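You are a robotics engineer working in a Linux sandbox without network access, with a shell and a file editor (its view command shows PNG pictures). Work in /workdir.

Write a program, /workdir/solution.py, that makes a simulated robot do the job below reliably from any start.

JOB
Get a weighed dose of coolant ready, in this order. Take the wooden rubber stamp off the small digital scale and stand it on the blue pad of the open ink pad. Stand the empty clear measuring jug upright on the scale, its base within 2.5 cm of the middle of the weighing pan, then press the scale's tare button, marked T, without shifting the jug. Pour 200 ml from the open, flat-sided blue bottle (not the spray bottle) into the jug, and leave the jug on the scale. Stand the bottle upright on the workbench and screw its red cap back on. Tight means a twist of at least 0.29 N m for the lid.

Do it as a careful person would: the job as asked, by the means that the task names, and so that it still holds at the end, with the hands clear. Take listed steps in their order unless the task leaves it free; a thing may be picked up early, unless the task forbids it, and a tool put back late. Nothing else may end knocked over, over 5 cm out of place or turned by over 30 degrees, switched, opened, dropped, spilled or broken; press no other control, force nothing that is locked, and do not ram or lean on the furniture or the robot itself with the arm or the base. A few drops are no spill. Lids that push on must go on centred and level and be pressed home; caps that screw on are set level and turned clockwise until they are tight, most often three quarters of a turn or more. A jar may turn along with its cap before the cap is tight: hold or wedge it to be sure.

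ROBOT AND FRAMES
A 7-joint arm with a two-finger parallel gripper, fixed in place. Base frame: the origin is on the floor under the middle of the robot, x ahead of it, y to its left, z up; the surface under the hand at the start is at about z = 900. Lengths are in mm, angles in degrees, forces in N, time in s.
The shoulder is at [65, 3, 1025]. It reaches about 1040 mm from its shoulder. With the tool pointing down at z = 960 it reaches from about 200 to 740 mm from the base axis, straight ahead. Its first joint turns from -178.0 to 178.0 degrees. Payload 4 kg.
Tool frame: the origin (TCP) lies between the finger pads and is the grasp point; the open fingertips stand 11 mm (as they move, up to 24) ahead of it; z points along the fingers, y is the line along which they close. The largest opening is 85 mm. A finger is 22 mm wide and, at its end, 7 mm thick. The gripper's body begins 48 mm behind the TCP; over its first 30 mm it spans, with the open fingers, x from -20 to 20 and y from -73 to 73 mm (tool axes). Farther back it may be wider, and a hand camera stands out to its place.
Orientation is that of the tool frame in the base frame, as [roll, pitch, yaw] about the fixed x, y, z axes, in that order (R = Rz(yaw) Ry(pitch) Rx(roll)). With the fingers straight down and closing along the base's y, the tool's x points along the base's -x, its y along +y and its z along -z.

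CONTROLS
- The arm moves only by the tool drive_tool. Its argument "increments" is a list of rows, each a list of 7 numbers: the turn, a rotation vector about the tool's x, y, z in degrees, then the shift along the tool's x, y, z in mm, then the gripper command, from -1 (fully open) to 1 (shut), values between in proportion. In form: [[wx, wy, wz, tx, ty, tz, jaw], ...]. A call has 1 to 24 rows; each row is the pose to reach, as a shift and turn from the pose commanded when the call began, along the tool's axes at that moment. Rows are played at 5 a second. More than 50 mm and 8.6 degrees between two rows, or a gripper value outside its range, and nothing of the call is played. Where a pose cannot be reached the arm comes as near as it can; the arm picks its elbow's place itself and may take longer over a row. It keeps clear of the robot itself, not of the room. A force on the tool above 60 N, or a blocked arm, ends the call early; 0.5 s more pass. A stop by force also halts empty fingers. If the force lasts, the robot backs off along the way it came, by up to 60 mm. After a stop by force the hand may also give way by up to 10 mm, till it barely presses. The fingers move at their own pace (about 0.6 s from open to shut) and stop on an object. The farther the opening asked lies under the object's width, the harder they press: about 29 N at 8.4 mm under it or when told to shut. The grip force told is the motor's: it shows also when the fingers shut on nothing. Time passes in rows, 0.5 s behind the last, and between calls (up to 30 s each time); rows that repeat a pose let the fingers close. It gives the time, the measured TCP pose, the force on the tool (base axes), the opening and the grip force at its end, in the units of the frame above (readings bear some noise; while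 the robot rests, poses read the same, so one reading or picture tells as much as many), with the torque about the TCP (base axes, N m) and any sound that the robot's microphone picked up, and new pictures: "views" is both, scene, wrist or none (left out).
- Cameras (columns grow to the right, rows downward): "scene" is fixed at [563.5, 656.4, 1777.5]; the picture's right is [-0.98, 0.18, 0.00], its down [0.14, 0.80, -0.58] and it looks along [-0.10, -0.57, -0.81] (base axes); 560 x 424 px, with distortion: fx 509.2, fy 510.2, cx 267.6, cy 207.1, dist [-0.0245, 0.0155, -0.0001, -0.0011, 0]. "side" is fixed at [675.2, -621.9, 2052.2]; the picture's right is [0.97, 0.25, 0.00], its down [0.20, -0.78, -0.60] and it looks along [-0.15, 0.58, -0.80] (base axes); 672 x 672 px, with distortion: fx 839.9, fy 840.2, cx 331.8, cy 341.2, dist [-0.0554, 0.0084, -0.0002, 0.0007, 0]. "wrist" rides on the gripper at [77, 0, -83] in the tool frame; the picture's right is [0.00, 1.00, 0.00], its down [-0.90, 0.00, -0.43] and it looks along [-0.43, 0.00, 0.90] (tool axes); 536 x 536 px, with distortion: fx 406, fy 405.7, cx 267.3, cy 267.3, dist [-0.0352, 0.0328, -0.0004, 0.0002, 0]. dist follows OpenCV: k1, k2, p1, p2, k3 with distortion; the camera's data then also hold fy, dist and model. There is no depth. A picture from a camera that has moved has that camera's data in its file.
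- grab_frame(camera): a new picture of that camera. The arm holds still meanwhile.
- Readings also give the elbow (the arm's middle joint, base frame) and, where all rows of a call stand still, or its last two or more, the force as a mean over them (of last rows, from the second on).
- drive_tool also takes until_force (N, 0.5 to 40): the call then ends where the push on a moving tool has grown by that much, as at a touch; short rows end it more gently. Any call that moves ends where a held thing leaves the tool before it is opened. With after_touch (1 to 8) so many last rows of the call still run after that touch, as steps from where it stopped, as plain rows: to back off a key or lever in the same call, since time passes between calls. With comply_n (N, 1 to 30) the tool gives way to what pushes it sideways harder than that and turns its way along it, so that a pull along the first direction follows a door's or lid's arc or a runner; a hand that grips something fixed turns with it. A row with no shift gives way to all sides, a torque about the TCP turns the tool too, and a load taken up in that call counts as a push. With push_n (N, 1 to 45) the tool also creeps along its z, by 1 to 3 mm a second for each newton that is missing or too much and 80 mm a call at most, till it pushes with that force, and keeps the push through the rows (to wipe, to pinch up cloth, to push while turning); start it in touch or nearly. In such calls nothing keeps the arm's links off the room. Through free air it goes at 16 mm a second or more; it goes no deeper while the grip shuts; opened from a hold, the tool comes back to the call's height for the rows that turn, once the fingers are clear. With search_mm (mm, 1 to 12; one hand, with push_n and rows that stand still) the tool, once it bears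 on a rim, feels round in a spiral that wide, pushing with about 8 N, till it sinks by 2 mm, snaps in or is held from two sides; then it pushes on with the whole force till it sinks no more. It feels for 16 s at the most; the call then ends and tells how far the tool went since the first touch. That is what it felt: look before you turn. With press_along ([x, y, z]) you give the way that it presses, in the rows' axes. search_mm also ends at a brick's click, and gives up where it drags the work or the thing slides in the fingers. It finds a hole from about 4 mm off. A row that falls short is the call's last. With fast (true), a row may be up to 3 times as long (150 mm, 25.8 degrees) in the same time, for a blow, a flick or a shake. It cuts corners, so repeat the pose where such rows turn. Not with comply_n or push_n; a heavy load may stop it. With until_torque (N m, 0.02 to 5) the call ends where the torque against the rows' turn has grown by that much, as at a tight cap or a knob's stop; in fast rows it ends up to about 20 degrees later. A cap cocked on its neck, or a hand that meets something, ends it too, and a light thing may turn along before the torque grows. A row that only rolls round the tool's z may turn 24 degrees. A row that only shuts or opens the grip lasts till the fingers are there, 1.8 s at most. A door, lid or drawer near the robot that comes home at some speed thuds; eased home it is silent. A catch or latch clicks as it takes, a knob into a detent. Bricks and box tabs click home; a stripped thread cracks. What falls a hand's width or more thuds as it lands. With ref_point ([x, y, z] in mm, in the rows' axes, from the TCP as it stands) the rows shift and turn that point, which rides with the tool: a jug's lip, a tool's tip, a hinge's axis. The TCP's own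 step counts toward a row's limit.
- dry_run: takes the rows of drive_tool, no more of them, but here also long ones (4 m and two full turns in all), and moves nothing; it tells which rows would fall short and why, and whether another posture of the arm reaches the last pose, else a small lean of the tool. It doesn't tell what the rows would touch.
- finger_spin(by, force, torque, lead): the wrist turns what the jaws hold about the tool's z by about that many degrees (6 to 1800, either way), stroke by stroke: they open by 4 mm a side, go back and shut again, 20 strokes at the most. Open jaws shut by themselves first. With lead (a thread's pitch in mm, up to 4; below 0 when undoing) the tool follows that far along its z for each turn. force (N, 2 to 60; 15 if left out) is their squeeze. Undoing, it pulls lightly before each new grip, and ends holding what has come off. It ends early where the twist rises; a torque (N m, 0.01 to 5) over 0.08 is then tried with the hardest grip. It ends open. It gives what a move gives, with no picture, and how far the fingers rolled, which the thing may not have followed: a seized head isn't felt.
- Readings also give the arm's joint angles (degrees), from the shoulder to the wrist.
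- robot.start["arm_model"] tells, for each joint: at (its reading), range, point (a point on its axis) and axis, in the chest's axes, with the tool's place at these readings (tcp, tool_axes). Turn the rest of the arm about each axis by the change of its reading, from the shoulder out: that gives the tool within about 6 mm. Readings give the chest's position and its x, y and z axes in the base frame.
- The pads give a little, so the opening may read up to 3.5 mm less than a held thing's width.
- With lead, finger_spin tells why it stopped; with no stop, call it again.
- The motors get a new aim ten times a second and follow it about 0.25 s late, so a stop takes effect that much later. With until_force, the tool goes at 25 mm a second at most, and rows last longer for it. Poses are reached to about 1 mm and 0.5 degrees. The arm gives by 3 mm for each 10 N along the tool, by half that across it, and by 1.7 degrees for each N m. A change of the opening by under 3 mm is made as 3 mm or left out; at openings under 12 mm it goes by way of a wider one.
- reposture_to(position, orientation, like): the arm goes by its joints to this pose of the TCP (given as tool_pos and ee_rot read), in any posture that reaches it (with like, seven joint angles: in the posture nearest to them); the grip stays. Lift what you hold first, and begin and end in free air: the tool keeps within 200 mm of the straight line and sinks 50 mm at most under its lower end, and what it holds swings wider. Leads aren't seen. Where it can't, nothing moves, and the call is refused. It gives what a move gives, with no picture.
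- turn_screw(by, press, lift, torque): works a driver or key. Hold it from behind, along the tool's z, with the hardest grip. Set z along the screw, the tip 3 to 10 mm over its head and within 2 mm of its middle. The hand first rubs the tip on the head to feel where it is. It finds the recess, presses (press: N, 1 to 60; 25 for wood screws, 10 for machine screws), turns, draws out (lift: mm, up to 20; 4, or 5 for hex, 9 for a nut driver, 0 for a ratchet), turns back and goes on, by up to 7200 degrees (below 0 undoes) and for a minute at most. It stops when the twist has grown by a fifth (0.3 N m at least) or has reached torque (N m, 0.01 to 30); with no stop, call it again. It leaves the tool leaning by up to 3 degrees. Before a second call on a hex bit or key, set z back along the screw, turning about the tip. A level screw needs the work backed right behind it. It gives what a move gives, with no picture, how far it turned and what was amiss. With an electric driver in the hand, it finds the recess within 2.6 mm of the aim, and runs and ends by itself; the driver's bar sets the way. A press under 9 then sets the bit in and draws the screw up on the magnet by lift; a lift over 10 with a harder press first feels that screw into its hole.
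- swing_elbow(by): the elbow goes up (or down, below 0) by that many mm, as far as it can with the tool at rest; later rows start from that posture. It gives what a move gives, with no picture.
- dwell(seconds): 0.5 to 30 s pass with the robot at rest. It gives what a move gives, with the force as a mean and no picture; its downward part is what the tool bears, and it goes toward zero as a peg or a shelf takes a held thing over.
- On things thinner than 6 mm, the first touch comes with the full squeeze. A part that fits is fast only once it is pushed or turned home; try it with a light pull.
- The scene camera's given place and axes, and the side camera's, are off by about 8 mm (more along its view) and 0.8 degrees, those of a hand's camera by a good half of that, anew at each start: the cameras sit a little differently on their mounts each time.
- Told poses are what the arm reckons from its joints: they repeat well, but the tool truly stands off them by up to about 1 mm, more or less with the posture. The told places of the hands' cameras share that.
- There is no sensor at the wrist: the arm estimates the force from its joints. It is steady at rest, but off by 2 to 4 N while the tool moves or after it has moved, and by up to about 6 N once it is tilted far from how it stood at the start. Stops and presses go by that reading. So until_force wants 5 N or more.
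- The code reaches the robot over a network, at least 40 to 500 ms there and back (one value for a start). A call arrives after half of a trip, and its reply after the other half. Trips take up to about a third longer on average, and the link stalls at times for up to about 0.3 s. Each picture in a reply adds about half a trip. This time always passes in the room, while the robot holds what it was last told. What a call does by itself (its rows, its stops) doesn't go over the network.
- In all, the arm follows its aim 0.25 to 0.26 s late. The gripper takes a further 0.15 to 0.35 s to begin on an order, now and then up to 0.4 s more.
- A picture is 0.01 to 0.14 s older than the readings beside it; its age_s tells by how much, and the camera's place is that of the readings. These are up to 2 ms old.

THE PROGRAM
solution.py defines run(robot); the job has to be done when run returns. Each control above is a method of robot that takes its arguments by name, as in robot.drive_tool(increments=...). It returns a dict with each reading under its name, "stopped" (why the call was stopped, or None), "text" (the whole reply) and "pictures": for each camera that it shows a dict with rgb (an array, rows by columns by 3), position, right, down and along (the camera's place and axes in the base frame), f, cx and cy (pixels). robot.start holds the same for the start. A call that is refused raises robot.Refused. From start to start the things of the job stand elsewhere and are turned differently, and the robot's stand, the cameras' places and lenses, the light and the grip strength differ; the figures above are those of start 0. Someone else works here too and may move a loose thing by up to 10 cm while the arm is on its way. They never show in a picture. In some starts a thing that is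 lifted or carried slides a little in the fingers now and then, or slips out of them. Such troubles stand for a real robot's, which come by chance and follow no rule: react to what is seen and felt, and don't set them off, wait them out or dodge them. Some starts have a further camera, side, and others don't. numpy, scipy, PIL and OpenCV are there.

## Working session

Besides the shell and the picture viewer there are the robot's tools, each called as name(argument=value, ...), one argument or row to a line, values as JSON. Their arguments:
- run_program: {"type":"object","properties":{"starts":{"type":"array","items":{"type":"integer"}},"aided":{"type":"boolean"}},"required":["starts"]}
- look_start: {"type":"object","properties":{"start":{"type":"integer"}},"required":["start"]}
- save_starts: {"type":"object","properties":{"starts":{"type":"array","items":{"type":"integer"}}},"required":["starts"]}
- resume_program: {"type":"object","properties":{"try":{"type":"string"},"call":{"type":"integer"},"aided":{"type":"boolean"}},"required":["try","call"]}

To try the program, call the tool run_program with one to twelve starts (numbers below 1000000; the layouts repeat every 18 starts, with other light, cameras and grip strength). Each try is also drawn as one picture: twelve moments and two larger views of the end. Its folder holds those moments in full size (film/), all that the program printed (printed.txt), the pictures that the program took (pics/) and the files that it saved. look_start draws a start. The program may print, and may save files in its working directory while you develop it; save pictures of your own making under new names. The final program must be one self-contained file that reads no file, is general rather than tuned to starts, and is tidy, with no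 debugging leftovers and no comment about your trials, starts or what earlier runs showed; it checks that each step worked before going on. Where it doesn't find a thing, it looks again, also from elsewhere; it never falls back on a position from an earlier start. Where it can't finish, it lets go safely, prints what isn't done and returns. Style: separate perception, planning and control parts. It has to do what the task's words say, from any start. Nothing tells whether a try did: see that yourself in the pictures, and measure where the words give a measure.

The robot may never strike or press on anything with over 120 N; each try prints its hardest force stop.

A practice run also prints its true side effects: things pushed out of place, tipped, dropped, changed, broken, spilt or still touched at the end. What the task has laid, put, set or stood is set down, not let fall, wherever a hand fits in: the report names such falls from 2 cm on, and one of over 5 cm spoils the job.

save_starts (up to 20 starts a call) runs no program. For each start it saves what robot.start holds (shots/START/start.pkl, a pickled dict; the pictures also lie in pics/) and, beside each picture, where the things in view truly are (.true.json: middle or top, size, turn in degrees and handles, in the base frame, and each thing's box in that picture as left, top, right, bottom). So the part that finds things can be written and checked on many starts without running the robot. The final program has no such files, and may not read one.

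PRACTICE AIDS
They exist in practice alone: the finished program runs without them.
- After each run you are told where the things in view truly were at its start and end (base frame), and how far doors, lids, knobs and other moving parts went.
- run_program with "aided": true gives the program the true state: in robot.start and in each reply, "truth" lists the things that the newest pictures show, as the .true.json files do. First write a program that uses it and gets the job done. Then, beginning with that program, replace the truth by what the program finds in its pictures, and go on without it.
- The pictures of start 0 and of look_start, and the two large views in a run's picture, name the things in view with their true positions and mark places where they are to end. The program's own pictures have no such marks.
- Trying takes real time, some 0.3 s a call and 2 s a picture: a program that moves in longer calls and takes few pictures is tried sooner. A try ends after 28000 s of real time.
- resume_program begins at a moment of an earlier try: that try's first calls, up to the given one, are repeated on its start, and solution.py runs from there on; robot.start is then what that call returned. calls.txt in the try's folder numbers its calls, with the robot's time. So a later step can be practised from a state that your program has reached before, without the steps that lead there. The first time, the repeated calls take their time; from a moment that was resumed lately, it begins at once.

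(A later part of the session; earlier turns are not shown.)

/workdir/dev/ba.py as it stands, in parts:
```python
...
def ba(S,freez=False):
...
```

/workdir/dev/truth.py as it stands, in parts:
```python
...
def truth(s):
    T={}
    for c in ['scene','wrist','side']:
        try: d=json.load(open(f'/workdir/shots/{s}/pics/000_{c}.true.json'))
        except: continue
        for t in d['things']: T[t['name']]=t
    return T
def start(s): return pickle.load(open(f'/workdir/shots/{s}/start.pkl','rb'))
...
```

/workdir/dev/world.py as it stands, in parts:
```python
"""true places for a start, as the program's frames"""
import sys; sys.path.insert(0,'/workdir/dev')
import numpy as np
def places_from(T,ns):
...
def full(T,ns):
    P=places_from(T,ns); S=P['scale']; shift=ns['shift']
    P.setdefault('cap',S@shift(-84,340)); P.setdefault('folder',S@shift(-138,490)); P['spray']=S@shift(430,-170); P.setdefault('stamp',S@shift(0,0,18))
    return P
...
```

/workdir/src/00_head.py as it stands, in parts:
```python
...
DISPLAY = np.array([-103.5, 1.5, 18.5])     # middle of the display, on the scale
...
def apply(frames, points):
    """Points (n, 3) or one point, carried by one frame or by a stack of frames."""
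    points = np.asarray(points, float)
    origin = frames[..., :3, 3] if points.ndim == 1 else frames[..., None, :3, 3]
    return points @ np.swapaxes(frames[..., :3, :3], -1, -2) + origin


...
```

View /workdir/runs/012_start4/film.png

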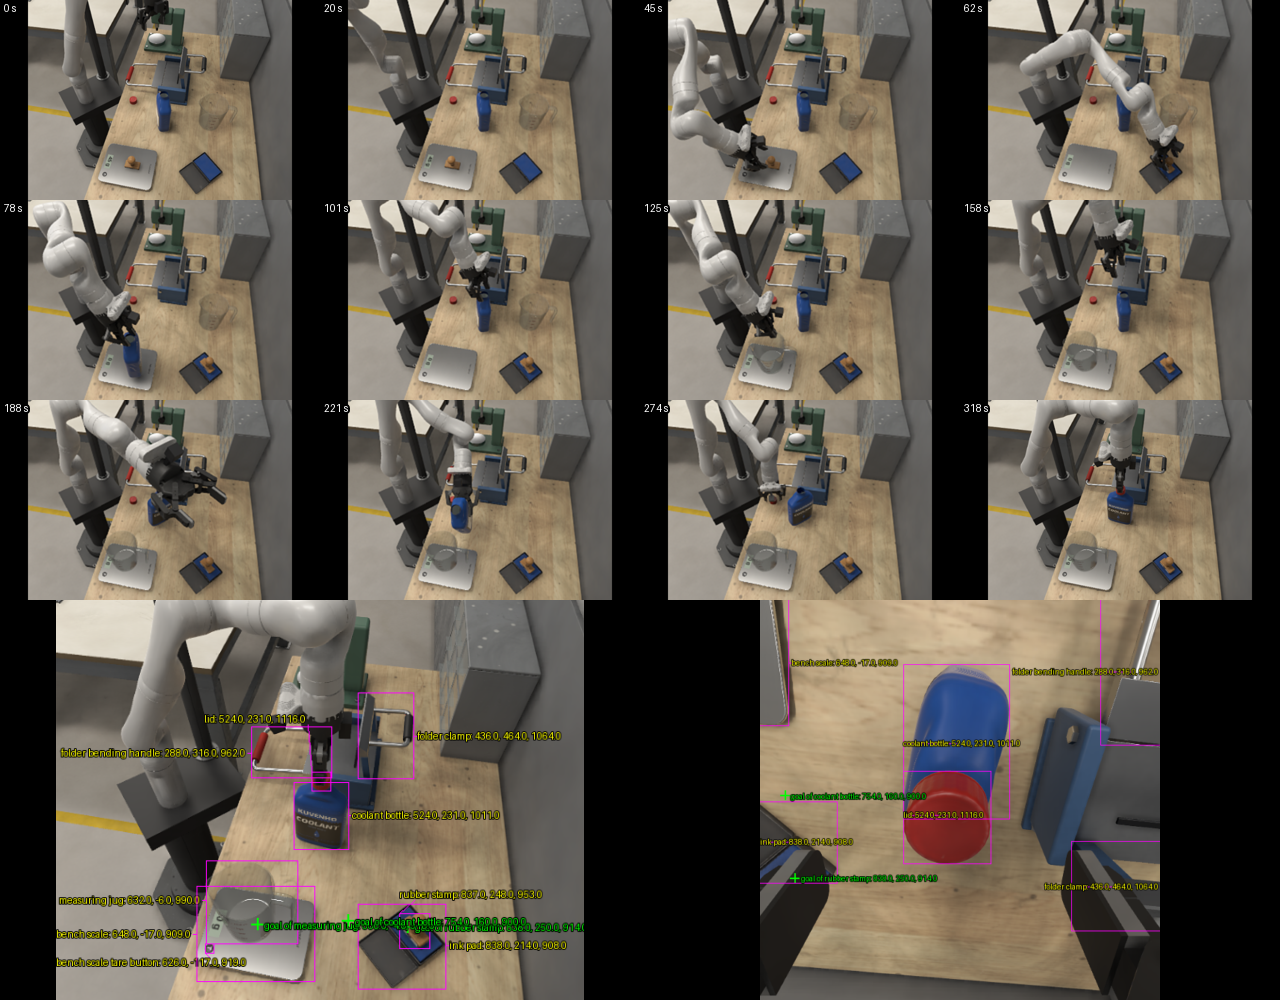

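```bash
cd /workdir && cat > dev/logs.py <<'E'
import pickle,cv2,sys,glob,numpy as np
sys.path.insert(0,'/workdir/dev')
from world import *
np.set_printoptions(precision=1,suppress=True,linewidth=200)
def load(run):
    L=pickle.load(open(f'/workdir/runs/{run}/log.pkl','rb')); return L
def pic(e,c='wrist'):
    p=dict(e['pics'][c]); p['rgb']=cv2.imdecode(p['rgb'],1); return p
def save(name,rgb): cv2.imwrite(f'/workdir/tmp/{name}.png',np.ascontiguousarray(rgb[...,::-1]))
def montage(name,ims,cols,w,labels=None):
    t=[]
    for i,im in enumerate(ims):
        im=cv2.resize(im,(w,int(w*ims[0].shape[0]/ims[0].shape[1])),interpolation=cv2.INTER_AREA if w<im.shape[1] else cv2.INTER_CUBIC)
        if im.ndim==2: im=np.dstack([im]*3)
        im=np.ascontiguousarray(im)
        if labels: cv2.putText(im,str(labels[i]),(2,12),0,.42,(255,255,0),1)
        t.append(im)
    t+=[t[0]*0]*(-len(t)%cols)
    save(name,np.vstack([np.hstack(t[i:i+cols]) for i in range(0,len(t),cols)]))
E
python - <<'E'
import sys; sys.path.insert(0,'/workdir/dev')
from logs import *
L=load('012_start4'); last=None
for i,e in enumerate(L):
    t=e['T'].get('measuring jug')
    if t and t['centre']!=last: print(i,e['where'],e['rep']['clock'],e['rep']['tool_pos'],t['centre'],t['yaw']); last=t['centre']
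E
sed -n 78,102p runs/012_start4/trace.txt | cut -c1-190 | sed 's/dev_run.//'; sed -n 50,62p runs/012_start2/trace.txt | cut -c1-190 | sed 's/dev_run.//'; cat runs/012_start4/printed.txt | tail -3
```

```text
0  0.0 [297.0, 350.4, 1255.5] [686.0, 425.0, 972.0] 45.0
68 dev_run/move_jug/transfer/take/grip/hold_still 117.0 [632.7, 454.8, 1035.8] [686.0, 428.0, 973.0] 47.0
69 dev_run/move_jug/transfer/carry/move/drive 118.5 [632.4, 454.1, 1089.6] [686.0, 427.0, 1027.0] 46.0
70 dev_run/move_jug/transfer/look 118.5 [632.4, 454.1, 1089.6] [686.0, 427.0, 1028.0] 46.0
71 dev_run/move_jug/transfer/carry/move/drive 120.9 [699.5, 346.9, 1099.3] [752.0, 319.0, 1037.0] 46.0
73 dev_run/move_jug/transfer/carry/move/drive 124.6 [617.5, 35.4, 1099.3] [671.0, 7.0, 1036.0] 46.0
74 dev_run/move_jug/transfer/look 124.6 [617.5, 35.4, 1099.3] [671.0, 7.0, 1037.0] 46.0
76 dev_run/move_jug/transfer/set_down/move/drive 126.4 [617.1, 36.5, 1080.7] [670.0, 9.0, 1018.0] 47.0
77 dev_run/move_jug/transfer/set_down/feel/drive 129.8 [617.5, 35.9, 1054.1] [670.0, 7.0, 991.0] 46.0
78 dev_run/move_jug/transfer/set_down/release/grip/hold_still 131.3 [617.4, 35.8, 1054.2] [670.0, 7.0, 990.0] 45.0
84 dev_run/tare/come_up/travel/repose 139.9 [617.7, -143.3, 1052.2] [629.0, -34.0, 990.0] 46.0
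86 dev_run/tare/come_up/move/drive 141.5 [620.3, -129.4, 988.5] [632.0, -10.0, 990.0] 44.0
88 dev_run/tare/feel/drive 147.0 [624.6, -121.5, 943.6] [632.0, -6.0, 990.0] 44.0
76 move_jug/transfer/set_down/move/drive 126.4 drive_ p[617.1, 36.5, 1080.7] F[0.4, -1.2, -0.9] Mz0.18 gap 6.0/24.7 q[-10, 21, -8, 80, -14, 62, 55] 
77 move_jug/transfer/set_down/feel/drive 129.8 drive_ p[617.5, 35.9, 1054.1] F[-0.1, -0.3, 0.7] Mz-0.04 gap 6.0/25.6 q[-10, 22, -8, 83, -15, 57, 55] ["stopped in row 13: the force on
78 move_jug/transfer/set_down/release/grip/hold_still 131.3 drive_ p[617.4, 35.8, 1054.2] F[0.5, 0.0, 0.5] Mz-0.04 gap 42.0/0.0 q[-10, 22, -8, 83, -15, 57, 55] 
79 move_jug/transfer/back_out/move/drive 132.8 drive_ p[590.6, 16.2, 1127.0] F[1.3, 0.8, 0.0] Mz0.01 gap 42.0/0.1 q[-13, 16, -7, 77, -15, 69, 56] 
80 move_jug/transfer/confirm/look       picture wrist
81 tare/come_up/grip/hold_still 134.9 drive_ p[590.6, 16.2, 1127.0] F[1.5, 0.8, 0.0] Mz0.02 gap 0.0/21.0 q[-13, 17, -7, 77, -15, 69, 56] 
82 tare/come_up/travel/repose 136.5 repost p[607.1, -41.0, 1145.7] F[1.9, 0.7, -0.6] Mz-0.06 gap 0.0/20.9 q[-14, 22, -3, 65, -13, 80, 44]  miss 2
83 tare/come_up/travel/repose 138.3 repost p[615.6, -104.5, 1119.4] F[1.1, 1.4, -0.3] Mz-0.05 gap 0.0/20.7 q[-18, 29, 0, 56, -12, 87, 27]  miss 2
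84 tare/come_up/travel/repose 139.9 repost p[617.7, -143.3, 1052.2] F[1.0, 0.5, 1.0] Mz-0.01 gap 0.0/20.7 q[-20, 38, 1, 51, -13, 91, 14]  miss 1
85 tare/come_up/confirm/look       picture wrist
86 tare/come_up/move/drive 141.5 drive_ p[620.3, -129.4, 988.5] F[0.3, -0.1, 0.9] Mz0.19 gap 0.0/21.3 q[-19, 39, 1, 62, -13, 80, 15] 
87 tare/come_up/confirm/look       picture wrist
88 tare/feel/drive 147.0 drive_ p[624.6, -121.5, 943.6] F[0.2, -1.1, 2.5] Mz0.05 gap 0.0/21.4 q[-18, 41, 1, 67, -13, 72, 15] ['heard: click', "stopped in row 22: the force on the too
89 tare/back_out/move/drive 148.9 drive_ p[617.2, -143.8, 1051.7] F[1.4, 0.7, 0.3] Mz0.0 gap 0.0/20.4 q[-21, 39, 1, 51, -12, 91, 14] 
90 tare/grip/hold_still 150.9 drive_ p[617.2, -143.7, 1051.5] F[1.4, 0.7, 0.8] Mz0.01 gap 84.8/0.2 q[-21, 39, 1, 51, -12, 91, 14] 
91 tare/look       picture wrist
92 pour/transfer/take/come_up/grip/hold_still 153.6 drive_ p[617.2, -143.7, 1051.5] F[1.4, 0.7, 0.8] Mz0.02 gap 64.8/0.0 q[-21, 39, 1, 51, -12, 91, 14] 
93 pour/transfer/take/come_up/travel/repose 154.7 repost p[615.0, -150.6, 1096.4] F[0.0, 0.1, 0.8] Mz0.0 gap 64.8/0.0 q[-20, 36, 1, 48, -11, 93, 15]  miss 0
94 pour/transfer/take/come_up/travel/repose 157.5 repost p[525.3, 214.9, 1253.3] F[1.2, -0.1, 1.0] Mz-0.02 gap 64.8/0.0 q[23, 21, -1, 43, -1, 102, 8]  miss 1
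95 pour/transfer/take/come_up/travel/repose 158.5 repost p[527.8, 217.4, 1231.3] F[1.2, 0.1, 0.7] Mz-0.08 gap 65.2/0.1 q[23, 22, -1, 45, -1, 100, 7]  miss 1
96 pour/transfer/take/come_up/confirm/look       picture wrist
97 pour/transfer/take/come_up/move/drive 160.2 drive_ p[539.7, 223.5, 1165.7] F[-0.2, 0.6, -0.1] Mz-0.01 gap 65.2/0.0 q[23, 22, -2, 58, -1, 88, 8] 
98 pour/transfer/take/come_up/confirm/look       picture wrist
99 pour/transfer/take/feel/drive 163.1 drive_ p[547.2, 229.8, 1122.6] F[1.1, -0.1, 1.0] Mz0.09 gap 64.8/0.0 q[23, 23, -2, 65, -1, 80, 7] 
100 pour/transfer/take/grip/hold_still 164.6 drive_ p[547.1, 229.6, 1123.1] F[1.0, 0.9, 0.8] Mz0.09 gap 34.0/26.6 q[23, 23, -2, 65, -1, 81, 8] 
48 weigh/set_down/release/grip/hold_still 77.2 drive_ p[214.9, -384.5, 1141.4] F[0.1, 0.3, -0.9] Mz0.04 gap 60.7/0.1 q[-59, 14, 12, 73, -3, 94, 31] 
49 weigh/wait 78.7 dwell p[214.9, -384.5, 1141.4] F[0.0, 0.3, -1.0] Mz0.05 gap 60.7/0.0 q[-59, 14, 12, 73, -3, 94, 31] 
50 weigh       picture side
51 weigh/look       picture wrist
52 weigh/grip/hold_still 80.3 drive_ p[214.7, -384.9, 1141.5] F[-1.4, -1.4, -0.4] Mz0.05 gap 32.9/30.4 q[-59, 14, 12, 73, -3, 94, 31] 
53 weigh/recover/move/drive 83.3 drive_ p[286.5, -204.1, 1177.7] F[0.7, -0.2, -9.6] Mz-0.01 gap 32.9/29.9 q[-41, -1, 1, 83, 0, 98, 2] 
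54 weigh/recover/set_down/move/drive 84.5 drive_ p[287.5, -205.0, 1150.5] F[0.1, -1.3, -8.4] Mz0.07 gap 32.9/30.0 q[-41, -1, 1, 88, 0, 93, 2] 
55 weigh/recover/set_down/feel/drive 87.3 drive_ p[287.5, -205.3, 1129.4] F[1.3, -0.8, -8.7] Mz0.0 gap 32.9/30.0 q[-41, -1, 2, 92, 0, 89, 1] ["stopped in row 11: the force on the too
56 weigh/recover/set_down/release/grip/hold_still 88.8 drive_ p[287.5, -205.3, 1129.4] F[1.0, -1.1, 0.4] Mz-0.05 gap 65.5/0.1 q[-41, -1, 2, 92, 0, 89, 1] 
57 weigh/recover/release/grip/hold_still 90.2 drive_ p[287.5, -205.3, 1129.3] F[0.9, -1.0, 0.4] Mz-0.05 gap 85.1/0.1 q[-41, -1, 2, 92, 0, 89, 1] 
58 weigh/recover/back_out/move/drive 92.0 drive_ p[285.6, -204.3, 1233.5] F[1.3, 0.1, -1.1] Mz0.01 gap 85.1/0.0 q[-40, 0, 3, 71, -1, 108, 3] 
59 locate/look_at/travel/repose 93.8 repost p[238.7, -161.3, 1256.7] F[0.5, -1.8, -0.6] Mz0.01 gap 85.1/0.1 q[-21, -23, 8, 88, 8, 93, -11]  miss 0
60 locate/look_at/look       picture wrist
put_cap_on 251.9
    held cap 277.8 [ 0.7  0.4 18.1] tilt 0 dyaw 75 foot 1010.0 gap 39.1 24.8
calls 181 pictures 60 clock 317.4 real 763 cpu 4
```

```bash
cd /workdir && cat >> dev/logs.py <<'E'
def project(p,pts):
    R=np.array([p['right'],p['down'],p['along']]); K=np.array([[p['f'],0,p['cx']],[0,p['fy'],p['cy']],[0,0,1]])
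    q=(np.atleast_2d(pts)-p['position'])@R.T
    return cv2.projectPoints(q,np.zeros(3),np.zeros(3),K,np.array(p['dist']))[0][:,0]
E
python - <<'E'
import sys; sys.path.insert(0,'/workdir/dev')
from logs import *
ns=lib(); globals().update(ns)
ims=[];lab=[]
for s in range(1,7):
    L=load(f'012_start{s}')
    for i,e in enumerate(L):
        if e['where']=='dev_run/weigh' and e['pics']:
            c=list(e['pics'])[0]; p=pic(e,c); S=places_from(e['T'],ns)['scale']
            u,v=np.meshgrid(np.linspace(70,-70,280),np.linspace(35,-35,140))
            px=project(p,apply(S,np.stack([v,u,0*u],-1).reshape(-1,3)+DISPLAY)).reshape(140,280,2).astype('f4')
            ims.append(cv2.remap(p['rgb'],px[...,0],px[...,1],cv2.INTER_CUBIC)); lab.append(s)
montage('m',ims,3,280,lab)
ims=[];lab=[]
for s in range(1,7):
    L=load(f'012_start{s}')
    idx=[i for i,e in enumerate(L) if e['pics'] and e['where'] in('dev_run/pour/look','dev_run/tare/come_up/confirm/look')]
    for i in [idx[0],idx[-2],idx[-1]]: ims.append(pic(L[i])['rgb']); lab.append((s,i))
montage('m2',ims,6,230,lab)
E
```

```text
(no output)
```

View /workdir/tmp/m.png

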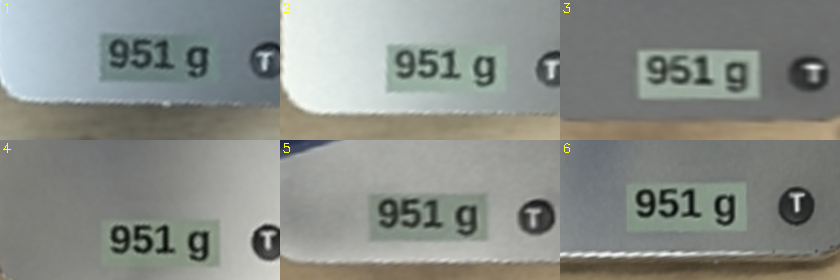

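View /workdir/tmp/m2.png

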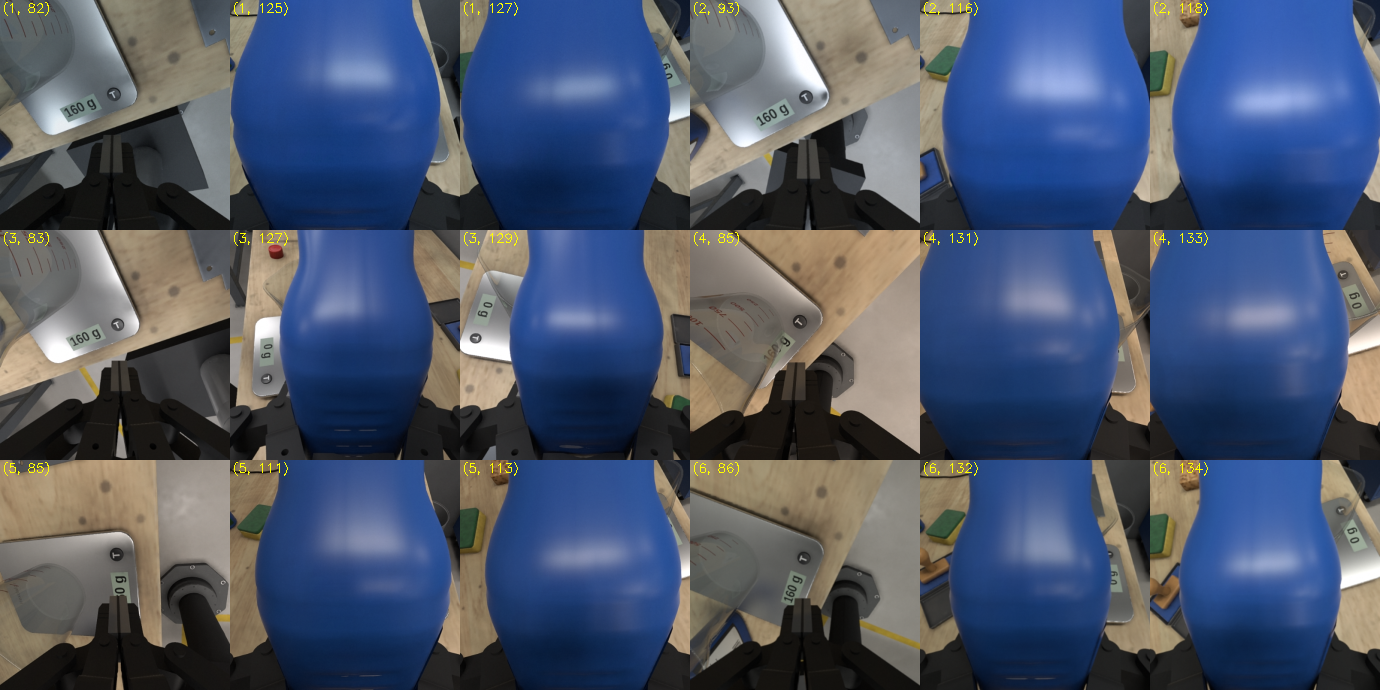

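save_starts(
  starts=[100,101,102,103,104,105,106,107,108,109,110,111,112,113,114,115,116,117,118,119],
)

```text
shots/100: start.pkl, pics/000_scene.true.json, pics/000_wrist.true.json, pics/000_side.true.json
shots/101: start.pkl, pics/000_scene.true.json, pics/000_wrist.true.json, pics/000_side.true.json
shots/102: start.pkl, pics/000_scene.true.json, pics/000_wrist.true.json, pics/000_side.true.json
shots/103: start.pkl, pics/000_scene.true.json, pics/000_wrist.true.json, pics/000_side.true.json
shots/104: start.pkl, pics/000_scene.true.json, pics/000_wrist.true.json, pics/000_side.true.json
shots/105: start.pkl, pics/000_scene.true.json, pics/000_wrist.true.json, pics/000_side.true.json
shots/106: start.pkl, pics/000_scene.true.json, pics/000_wrist.true.json, pics/000_side.true.json
shots/107: start.pkl, pics/000_scene.true.json, pics/000_wrist.true.json, pics/000_side.true.json
shots/108: start.pkl, pics/000_scene.true.json, pics/000_wrist.true.json, pics/000_side.true.json
shots/109: start.pkl, pics/000_scene.true.json, pics/000_wrist.true.json, pics/000_side.true.json
shots/110: start.pkl, pics/000_scene.true.json, pics/000_wrist.true.json, pics/000_side.true.json
shots/111: start.pkl, pics/000_scene.true.json, pics/000_wrist.true.json, pics/000_side.true.json
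shots/112: start.pkl, pics/000_scene.true.json, pics/000_wrist.true.json, pics/000_side.true.json
shots/113: start.pkl, pics/000_scene.true.json, pics/000_wrist.true.json, pics/000_side.true.json
shots/114: start.pkl, pics/000_scene.true.json, pics/000_wrist.true.json, pics/000_side.true.json
shots/115: start.pkl, pics/000_scene.true.json, pics/000_wrist.true.json, pics/000_side.true.json
shots/116: start.pkl, pics/000_scene.true.json, pics/000_wrist.true.json, pics/000_side.true.json
shots/117: start.pkl, pics/000_scene.true.json, pics/000_wrist.true.json, pics/000_side.true.json
shots/118: start.pkl, pics/000_scene.true.json, pics/000_wrist.true.json, pics/000_side.true.json
shots/119: start.pkl, pics/000_scene.true.json, pics/000_wrist.true.json, pics/000_side.true.json
```

```bash
cd /workdir && python - <<'E'
import sys; sys.path.insert(0,'/workdir/dev')
from logs import *; from truth import *
ns=lib(); 
apply=ns['apply']; DISPLAY=ns['DISPLAY']
ims=[];lab=[]
for s in [*range(18),*range(100,120)]:
    st=start(s); S=full(truth(s),ns)['scale']; d=apply(S,DISPLAY); out=[]
    for c,p in st['pictures'].items():
        h,w=p['rgb'].shape[:2]
        if c=='wrist': out.append(f"wrist {w}x{h} f{p['f']:.0f} tan {w/2/p['f']:.2f} k1 {p['dist'][0]:.2f}")
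        else:
            q=apply(np.linalg.inv(S),p['position']); px=project(p,d)[0]
            out.append(f"{c} {w}x{h} at {q.round()} px/mm {p['f']/np.linalg.norm(d-p['position']):.2f} {'' if 0<px[0]<w and 0<px[1]<h else 'OUT'}")
            if c=='scene':
                u,v=np.meshgrid(np.linspace(70,-70,200),np.linspace(42,-42,120))
                px=project(p,apply(S,np.stack([v,u,0*u],-1).reshape(-1,3)+DISPLAY)).reshape(120,200,2).astype('f4')
                ims.append(cv2.remap(p['rgb'],px[...,0],px[...,1],cv2.INTER_CUBIC)); lab.append(s)
    print(s,' | '.join(out))
montage('m',ims,8,170,lab)
E
```

```text
0 scene 560x424 at [100. 726. 878.] px/mm 0.45  | wrist 536x536 f406 tan 0.66 k1 -0.04 | side 672x672 at [ 211. -552. 1152.] px/mm 0.65 
1 scene 560x424 at [-384.  683.  748.] px/mm 0.55  | wrist 536x536 f406 tan 0.66 k1 -0.04 | side 672x672 at [ 292. -667. 1120.] px/mm 0.62 
2 scene 560x424 at [-123.  776.  836.] px/mm 0.42  | wrist 536x536 f406 tan 0.66 k1 -0.04 | side 672x672 at [ 206. -665. 1038.] px/mm 0.68 
3 scene 560x424 at [  98. -518.  746.] px/mm 0.58  | wrist 536x536 f406 tan 0.66 k1 -0.04 | side 672x672 at [-25. 995. 978.] px/mm 0.62 
4 scene 560x424 at [ 166. -308.  884.] px/mm 0.48  | wrist 536x536 f406 tan 0.66 k1 -0.04 | side 672x672 at [-564. -210. 1161.] px/mm 0.68 
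5 scene 560x424 at [-764. -222.  993.] px/mm 0.47  | wrist 536x536 f406 tan 0.66 k1 -0.04 | side 672x672 at [ 178. -738.  993.] px/mm 0.68 
6 scene 560x424 at [-131. -405.  753.] px/mm 0.52  | wrist 536x536 f406 tan 0.66 k1 -0.04 | side 672x672 at [-614.  120.  754.] px/mm 0.90 
7 scene 560x424 at [ 163. -446.  855.] px/mm 0.54  | wrist 536x536 f406 tan 0.66 k1 -0.04 | side 672x672 at [ 268. 1028. 1108.] px/mm 0.55 
8 scene 560x424 at [-145. -349.  855.] px/mm 0.52  | wrist 536x536 f406 tan 0.66 k1 -0.04 | side 672x672 at [268. 764. 855.] px/mm 0.47 
9 scene 560x424 at [ 157. -399.  850.] px/mm 0.56  | wrist 536x536 f406 tan 0.66 k1 -0.04 | side 672x672 at [374. 712. 849.] px/mm 0.50 
10 scene 560x424 at [154. 903. 712.] px/mm 0.41  | wrist 536x536 f406 tan 0.66 k1 -0.04 | side 672x672 at [-291. 1493. 1135.] px/mm 0.45 
11 scene 560x424 at [ 135. -326.  845.] px/mm 0.58  | wrist 536x536 f406 tan 0.66 k1 -0.04 | side 672x672 at [ 124.  963. 1115.] px/mm 0.58 
12 scene 560x424 at [157. 797. 836.] px/mm 0.40  | wrist 536x536 f406 tan 0.66 k1 -0.04 | side 672x672 at [ 168. -398.  836.] px/mm 0.68 
13 scene 560x424 at [-142.  736.  746.] px/mm 0.44  | wrist 536x536 f406 tan 0.66 k1 -0.04 | side 672x672 at [ 350. -500.  747.] px/mm 0.51 
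14 scene 560x424 at [ 200. -747.  927.] px/mm 0.47  | wrist 536x536 f406 tan 0.66 k1 -0.04 | side 672x672 at [365. 681. 843.] px/mm 0.56 
15 scene 560x424 at [112. 812. 782.] px/mm 0.47  | wrist 536x536 f406 tan 0.66 k1 -0.04 | side 672x672 at [-302. -288.  814.] px/mm 0.81 
16 scene 560x424 at [-314. 1219.  843.] px/mm 0.38  | wrist 536x536 f406 tan 0.66 k1 -0.04 | side 672x672 at [ 283. -580. 1113.] px/mm 0.63 
17 scene 560x424 at [-234. -257.  868.] px/mm 0.58  | wrist 536x536 f406 tan 0.66 k1 -0.04 | side 672x672 at [ 111.  954. 1145.] px/mm 0.57 
100 scene 560x424 at [  14.  967. 1168.] px/mm 0.38  | wrist 536x536 f406 tan 0.66 k1 -0.04 | side 672x672 at [309. 914. 652.] px/mm 0.56 
101 scene 560x424 at [ -21. -415.  776.] px/mm 0.60  | wrist 536x536 f406 tan 0.66 k1 -0.04 | side 672x672 at [ 33. 821. 776.] px/mm 0.55 
102 scene 560x424 at [316. 759. 823.] px/mm 0.37  | wrist 536x536 f406 tan 0.66 k1 -0.04 | side 672x672 at [   6. -422.  824.] px/mm 0.76 
103 scene 560x424 at [316. 831. 637.] px/mm 0.39  | wrist 536x536 f406 tan 0.66 k1 -0.04 | side 672x672 at [-609.  328.  637.] px/mm 0.73 
104 scene 560x424 at [-172. -449.  718.] px/mm 0.61  | wrist 536x536 f406 tan 0.66 k1 -0.04 | side 672x672 at [214. 791. 812.] px/mm 0.50 
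105 scene 560x424 at [-464. -484. 1056.] px/mm 0.47  | wrist 536x536 f406 tan 0.66 k1 -0.04 | side 672x672 at [-144. 1026. 1057.] px/mm 0.58 
106 scene 560x424 at [-522.  754. 1172.] px/mm 0.39  | wrist 536x536 f406 tan 0.66 k1 -0.04 | side 672x672 at [ 316.  918. 1172.] px/mm 0.54 
107 scene 560x424 at [ 154. -441.  758.] px/mm 0.57  | wrist 536x536 f406 tan 0.66 k1 -0.04 | side 672x672 at [-614.   93.  759.] px/mm 0.93 
108 scene 560x424 at [-19. 768. 846.] px/mm 0.41  | wrist 536x536 f406 tan 0.66 k1 -0.04 | side 672x672 at [ 364. 1212. 1407.] px/mm 0.45 
109 scene 560x424 at [ 401. -274.  913.] px/mm 0.37  | wrist 536x536 f406 tan 0.66 k1 -0.04 | side 672x672 at [305. 610. 914.] px/mm 0.49 
110 scene 560x424 at [-158. 1165.  926.] px/mm 0.38  | wrist 536x536 f406 tan 0.66 k1 -0.04 | side 672x672 at [364. 703. 812.] px/mm 0.53 
111 scene 560x424 at [-70. 632. 796.] px/mm 0.53  | wrist 536x536 f406 tan 0.66 k1 -0.04 | side 672x672 at [ 148. -401.  866.] px/mm 0.84 
112 scene 560x424 at [282. 802. 799.] px/mm 0.41  | wrist 536x536 f406 tan 0.66 k1 -0.04 | side 672x672 at [ 320. -398.  799.] px/mm 0.64 
113 scene 560x424 at [-356. -322.  775.] px/mm 0.56  | wrist 536x536 f406 tan 0.66 k1 -0.04 | side 672x672 at [ 178. -749. 1001.] px/mm 0.67 
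114 scene 560x424 at [-273. -267.  829.] px/mm 0.57  | wrist 536x536 f406 tan 0.66 k1 -0.04 | side 672x672 at [ 213. -547. 1085.] px/mm 0.69 
115 scene 560x424 at [  13. 1082. 1078.] px/mm 0.37  | wrist 536x536 f406 tan 0.66 k1 -0.04 | side 672x672 at [-925.  524.  903.] px/mm 0.65 
116 scene 560x424 at [-443. -164.  824.] px/mm 0.52  | wrist 536x536 f406 tan 0.66 k1 -0.04 | side 672x672 at [ 299. -749.  945.] px/mm 0.68 
117 scene 560x424 at [ 403. -339.  884.] px/mm 0.45  | wrist 536x536 f406 tan 0.66 k1 -0.04 | side 672x672 at [ -89. -683. 1146.] px/mm 0.65 
118 scene 560x424 at [ 75. 760. 885.] px/mm 0.42  | wrist 536x536 f406 tan 0.66 k1 -0.04 | side 672x672 at [ 403. -226.  885.] px/mm 0.52 
119 scene 560x424 at [ 290. -208.  880.] px/mm 0.51  | wrist 536x536 f406 tan 0.66 k1 -0.04 | side 672x672 at [336. 714. 788.] px/mm 0.53 
```

View /workdir/tmp/m.png

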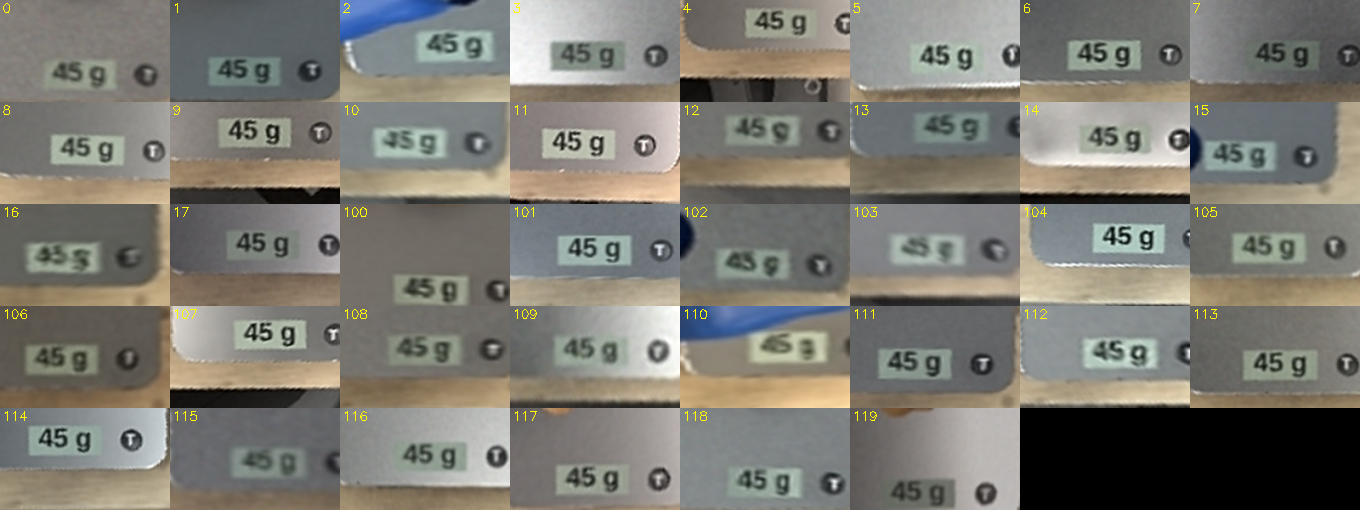

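```bash
cd /workdir && python - <<'E'
import sys; sys.path.insert(0,'/workdir/dev')
from logs import *; from truth import *
from scipy.spatial.transform import Rotation
ims=[];lab=[]
for s in [*range(18),*range(100,120)]:
    st=start(s); p=st['pictures']['wrist']; R=Rotation.from_euler('xyz',st['ee_rot'],degrees=True).as_matrix()
    a=R.T@p['along']; r=R.T@p['right']
    print(s,(R.T@(np.array(p['position'])-st['tool_pos'])).round(),'pitch',np.degrees(np.arctan2(a[0],a[2])).round(1),np.degrees([a[1],r[0]]).round(1),p['f'],p['cx'],end=' | ' if s%2==0 else '\n')
for s in range(1,7):
    L=load(f'012_start{s}'); p=L[0]['pics']['wrist']; print(s,{k:v for k,v in p.items() if k in('f','fy','cx','cy','dist')})
    ims.append(pic(L[0])['rgb'])
montage('m',ims,6,220)
E
```

```text
0 [ 76.   1. -83.] pitch -25.4 [0.  0.1] 406.0 267.3 | 1 [ 78.   0. -82.] pitch -25.4 [ 0. -0.] 406.0 267.3
2 [ 76.  -1. -83.] pitch -25.5 [-0.   0.1] 406.0 267.3 | 3 [ 78.   1. -83.] pitch -25.4 [ 0.1 -0.1] 406.0 267.3
4 [ 76.   1. -83.] pitch -25.4 [-0.1  0. ] 406.0 267.3 | 5 [ 78.  -0. -83.] pitch -25.6 [-0. -0.] 406.0 267.3
6 [ 76.   1. -83.] pitch -25.4 [0.1 0.1] 406.0 267.3 | 7 [ 76.   1. -83.] pitch -25.5 [-0. -0.] 406.0 267.3
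8 [ 77.   1. -83.] pitch -25.6 [-0.1 -0. ] 406.0 267.3 | 9 [ 78.  -0. -83.] pitch -25.5 [-0.  0.] 406.0 267.3
10 [ 76.  -1. -83.] pitch -25.5 [0.1 0. ] 406.0 267.3 | 11 [ 78.   0. -83.] pitch -25.6 [-0. -0.] 406.0 267.3
12 [ 78.   1. -83.] pitch -25.5 [0.  0.1] 406.0 267.3 | 13 [ 80.   1. -81.] pitch -25.5 [-0.2 -0. ] 406.0 267.3
14 [ 75.  -0. -83.] pitch -25.5 [ 0.1 -0.1] 406.0 267.3 | 15 [ 77.  -1. -83.] pitch -25.4 [-0.  -0.1] 406.0 267.3
16 [ 77.   0. -83.] pitch -25.5 [-0.  -0.1] 406.0 267.3 | 17 [ 77.   1. -83.] pitch -25.5 [-0.   0.1] 406.0 267.3
100 [ 76.  -1. -83.] pitch -25.5 [0. 0.] 406.0 267.3 | 101 [ 78.  -1. -83.] pitch -25.5 [ 0. -0.] 406.0 267.3
102 [ 78.   1. -83.] pitch -25.4 [0.1 0. ] 406.0 267.3 | 103 [ 76.  -0. -83.] pitch -25.4 [-0.  -0.1] 406.0 267.3
104 [ 78.   1. -83.] pitch -25.5 [0. 0.] 406.0 267.3 | 105 [ 77.  -1. -83.] pitch -25.4 [ 0. -0.] 406.0 267.3
106 [ 78.   0. -83.] pitch -25.5 [-0.  -0.2] 406.0 267.3 | 107 [ 78.  -1. -83.] pitch -25.6 [-0.  -0.1] 406.0 267.3
108 [ 77.   1. -83.] pitch -25.4 [ 0. -0.] 406.0 267.3 | 109 [ 78.  -1. -83.] pitch -25.5 [-0.1  0. ] 406.0 267.3
110 [ 77.  -1. -83.] pitch -25.6 [-0.1 -0.1] 406.0 267.3 | 111 [ 76.   1. -82.] pitch -25.5 [-0. -0.] 406.0 267.3
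112 [ 77.  -1. -83.] pitch -25.6 [0.  0.1] 406.0 267.3 | 113 [ 78.  -0. -83.] pitch -25.6 [ 0. -0.] 406.0 267.3
114 [ 77.   1. -83.] pitch -25.5 [0. 0.] 406.0 267.3 | 115 [ 78.   0. -83.] pitch -25.6 [-0.   0.1] 406.0 267.3
116 [ 78.   0. -83.] pitch -25.5 [-0.  -0.1] 406.0 267.3 | 117 [ 77.  -1. -83.] pitch -25.4 [0.  0.1] 406.0 267.3
118 [ 78.  -0. -83.] pitch -25.4 [ 0. -0.] 406.0 267.3 | 119 [ 77.  -1. -83.] pitch -25.5 [-0.  -0.1] 406.0 267.3
1 {'f': 406.0, 'cx': 267.3, 'cy': 267.3, 'fy': 405.7, 'dist': array([-0.,  0., -0.,  0.,  0.])}
2 {'f': 406.0, 'cx': 267.3, 'cy': 267.3, 'fy': 405.7, 'dist': array([-0.,  0., -0.,  0.,  0.])}
3 {'f': 406.0, 'cx': 267.3, 'cy': 267.3, 'fy': 405.7, 'dist': array([-0.,  0., -0.,  0.,  0.])}
4 {'f': 406.0, 'cx': 267.3, 'cy': 267.3, 'fy': 405.7, 'dist': array([-0.,  0., -0.,  0.,  0.])}
5 {'f': 406.0, 'cx': 267.3, 'cy': 267.3, 'fy': 405.7, 'dist': array([-0.,  0., -0.,  0.,  0.])}
6 {'f': 406.0, 'cx': 267.3, 'cy': 267.3, 'fy': 405.7, 'dist': array([-0.,  0., -0.,  0.,  0.])}
```

View /workdir/tmp/m.png

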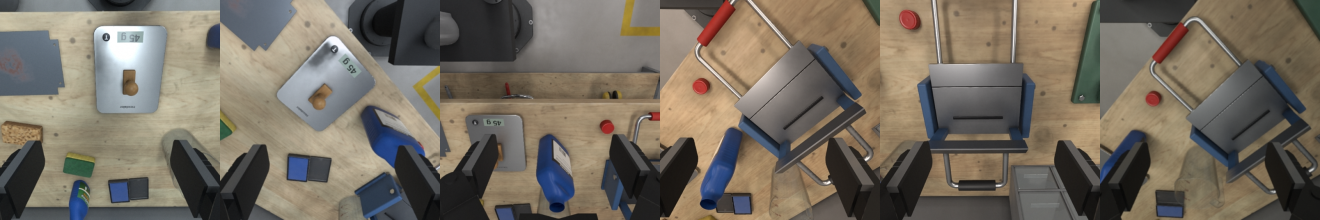

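```bash
cd /workdir && cat dev/ba.py && python - <<'E'
import sys; sys.path.insert(0,'/workdir/dev')
from logs import *; from truth import *
for s in (0,1,2,3,100): print([(c,p['f'],p['cx'],np.array(p['dist'])[0]) for c,p in start(s)['pictures'].items()])
ims=[];lab=[]
for s in (2,3,4):
    L=load(f'012_start{s}')
    for i,e in enumerate(L):
        if 'survey' in e['where'] and e['pics']: ims.append(pic(e)['rgb']); lab.append((s,i))
montage('m',ims,7,215,lab)
E
```

```text
import sys; sys.path.insert(0,'/workdir/dev')
from cam0 import *
from scipy.spatial.transform import Rotation as Ro
from scipy.optimize import least_squares
np.set_printoptions(precision=2,suppress=True,linewidth=200)
def fixc(c,x):
    M=np.array([c['right'],c['down'],c['along']]); u,_,v=np.linalg.svd(M); M=u@v
    d=dict(c); d['position']=c['position']+x[:3]@M
    d['right'],d['down'],d['along']=Ro.from_rotvec(np.radians(x[3:6])).as_matrix().T@M; return d
def hit(c,uv,z):
    d=ray(c,uv); return c['position']+d*((z-c['position'][2])/d[:,2])[:,None]
def ba(S,freez=False):
    x=np.zeros(7)
    for it in range(3):
        X,Y=np.meshgrid(np.arange(0,1000.),np.arange(-600,900.));P=np.stack([X,Y,X*0+900+x[6]],-1);G=[]
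        for c in S:
            d=fixc(c,x);u=proj(d,P).astype(np.float32);u[((P-d['position'])@d['along'])<.7*np.linalg.norm(P-d['position'],axis=-1)]=-9
            im=np.log(c['rgb'].astype(np.float32)+4);b=cv2.GaussianBlur(im,(0,0),1.5)
            w=((b[...,0]-b[...,2]>.2)&(b[...,0]-b[...,2]<.75)&(b[...,1]>4.3)).astype(np.uint8)
            g=cv2.remap(im.mean(2),u[...,0],u[...,1],cv2.INTER_LINEAR);m=cv2.erode(cv2.remap(w,u[...,0],u[...,1],cv2.INTER_NEAREST),np.ones((45,45)))
            g=cv2.GaussianBlur(g,(0,0),1.2)-cv2.GaussianBlur(g,(0,0),5)
            G.append((np.clip(128+g*900,0,255).astype(np.uint8),m,d))
        obs=[]
        for i in range(len(S)):
            for j in range(i):
                m=G[i][1]&G[j][1]
                if m.sum()<2000: continue
                p=cv2.goodFeaturesToTrack(G[i][0],25,.15,25,mask=m,blockSize=9)
                if p is None: continue
                q,st,e=cv2.calcOpticalFlowPyrLK(G[i][0],G[j][0],p,None,winSize=(25,25),maxLevel=1 if it==0 else 0)
                k=(st.ravel()>0)&(np.linalg.norm(p-q,axis=2).ravel()<(14 if it==0 else 3))
                if k.sum()<2: continue
                f=lambda p:np.c_[p[k,0]+[0,-600],np.full(k.sum(),900+x[6])]
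                obs.append((i,j,proj(G[i][2],f(p)),proj(G[j][2],f(q))))
        def res(x):
            C=[fixc(c,x) for c in S]
            return np.concatenate([(hit(C[i],a,900+x[6])-hit(C[j],b,900+x[6]))[:,:2].ravel() for i,j,a,b in obs]+[[x[6]*(0.01 if freez else 100)]])
        r=least_squares(res,x,loss='soft_l1',f_scale=.4);x=r.x;print(x,len(r.fun),np.median(np.abs(r.fun)))
    return x
if __name__=='__main__':
    S=[c for c in load('002') if c['cam']=='wrist']; S5=load('005')
    S=S[::2]+[S5[i] for i in (0,3,4,5,11,14,15)]+load('007')[:2]
    ba(S,True); np.save('/workdir/tmp/cal0.npy',ba(S))
[('scene', 509.2, 267.6, np.float64(-0.0245)), ('wrist', 406.0, 267.3, np.float64(-0.0352)), ('side', 839.9, 331.8, np.float64(-0.0554))]
[('scene', 568.0, 267.6, np.float64(-0.0245)), ('wrist', 406.0, 267.3, np.float64(-0.0352)), ('side', 841.8, 331.8, np.float64(-0.0554))]
[('scene', 468.9, 267.6, np.float64(-0.0245)), ('wrist', 406.0, 267.3, np.float64(-0.0352)), ('side', 851.4, 331.8, np.float64(-0.0554))]
[('scene', 534.7, 267.6, np.float64(-0.0245)), ('wrist', 406.0, 267.3, np.float64(-0.0352)), ('side', 851.4, 331.8, np.float64(-0.0554))]
[('scene', 568.0, 267.6, np.float64(-0.0245)), ('wrist', 406.0, 267.3, np.float64(-0.0352)), ('side', 669.4, 331.8, np.float64(-0.0554))]
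```

View /workdir/tmp/m.png

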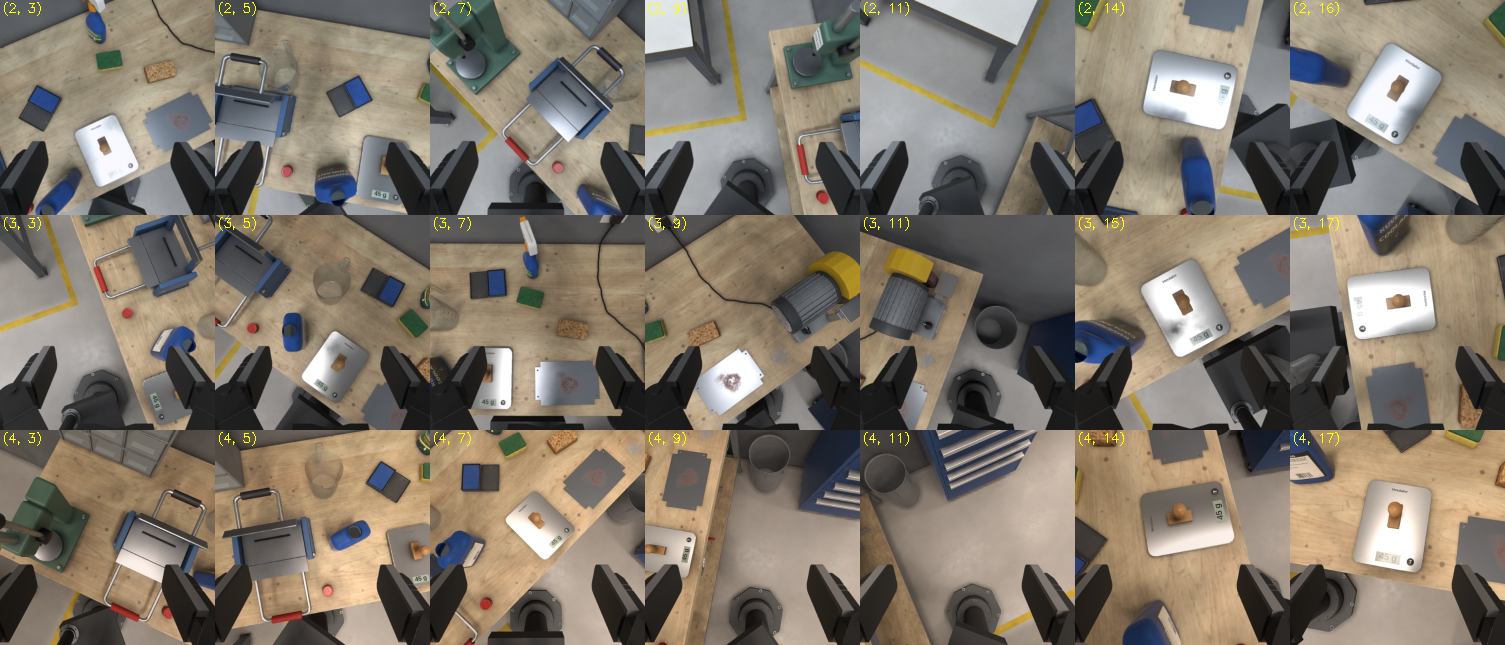

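```bash
cd /workdir && cat > tmp/t1.py <<'E'
import sys; sys.path.insert(0,'/workdir/dev')
import ba as B, logs, numpy as np, io, contextlib
for s in range(1,7):
    L=logs.load(f'012_start{s}')
    sv=[logs.pic(e) for e in L if 'survey' in e['where'] and e['pics']]+[logs.pic(L[0])]
    al=sv+[logs.pic(e) for e in L if 'wrist' in e['pics'] and 'confirm' in e['where']][::2]
    with contextlib.redirect_stdout(io.StringIO()) as f: a=B.ba(sv); b=B.ba(al)
    np.set_printoptions(precision=2); print(s,a[:6],b[:6],f.getvalue().split('\n')[-2].split(']')[1]); np.save(f'/workdir/tmp/cal{s}.npy',b)
E
python tmp/t1.py
```

```text
1 [ 2.4   2.58  7.61  0.22 -0.21  0.2 ] [ 1.5   2.25  7.54  0.19 -0.11  0.3 ]  139 0.26450668177062653
2 [-2.27 -0.87  6.77  0.11  0.3  -0.4 ] [-2.26 -1.28  7.57  0.06  0.29 -0.48]  191 0.3476757135764501
3 [-3.73  4.61 -7.26  0.38  0.23 -0.1 ] [-4.48  4.35 -6.72  0.35  0.29 -0.11]  1039 0.2663288879057859
4 [-6.74  0.98  7.35 -0.24  0.83  0.19] [4.12 4.76 9.22 0.07 0.16 0.08]  561 0.5085312593751041
5 [-1.79  0.73  5.38 -0.21 -0.11  0.36] [-2.28  0.19  5.63 -0.25 -0.05  0.38]  887 0.33179779378991725
6 [ 1.63 -1.55 -3.11  0.21  0.06  0.05] [ 1.26 -1.59 -3.03  0.21  0.1   0.04]  1043 0.2508416357416081/workdir/dev/ba.py:17: RuntimeWarning: overflow encountered in cast
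  d=fixc(c,x);u=proj(d,P).astype(np.float32);u[((P-d['position'])@d['along'])<.7*np.linalg.norm(P-d['position'],axis=-1)]=-9
```

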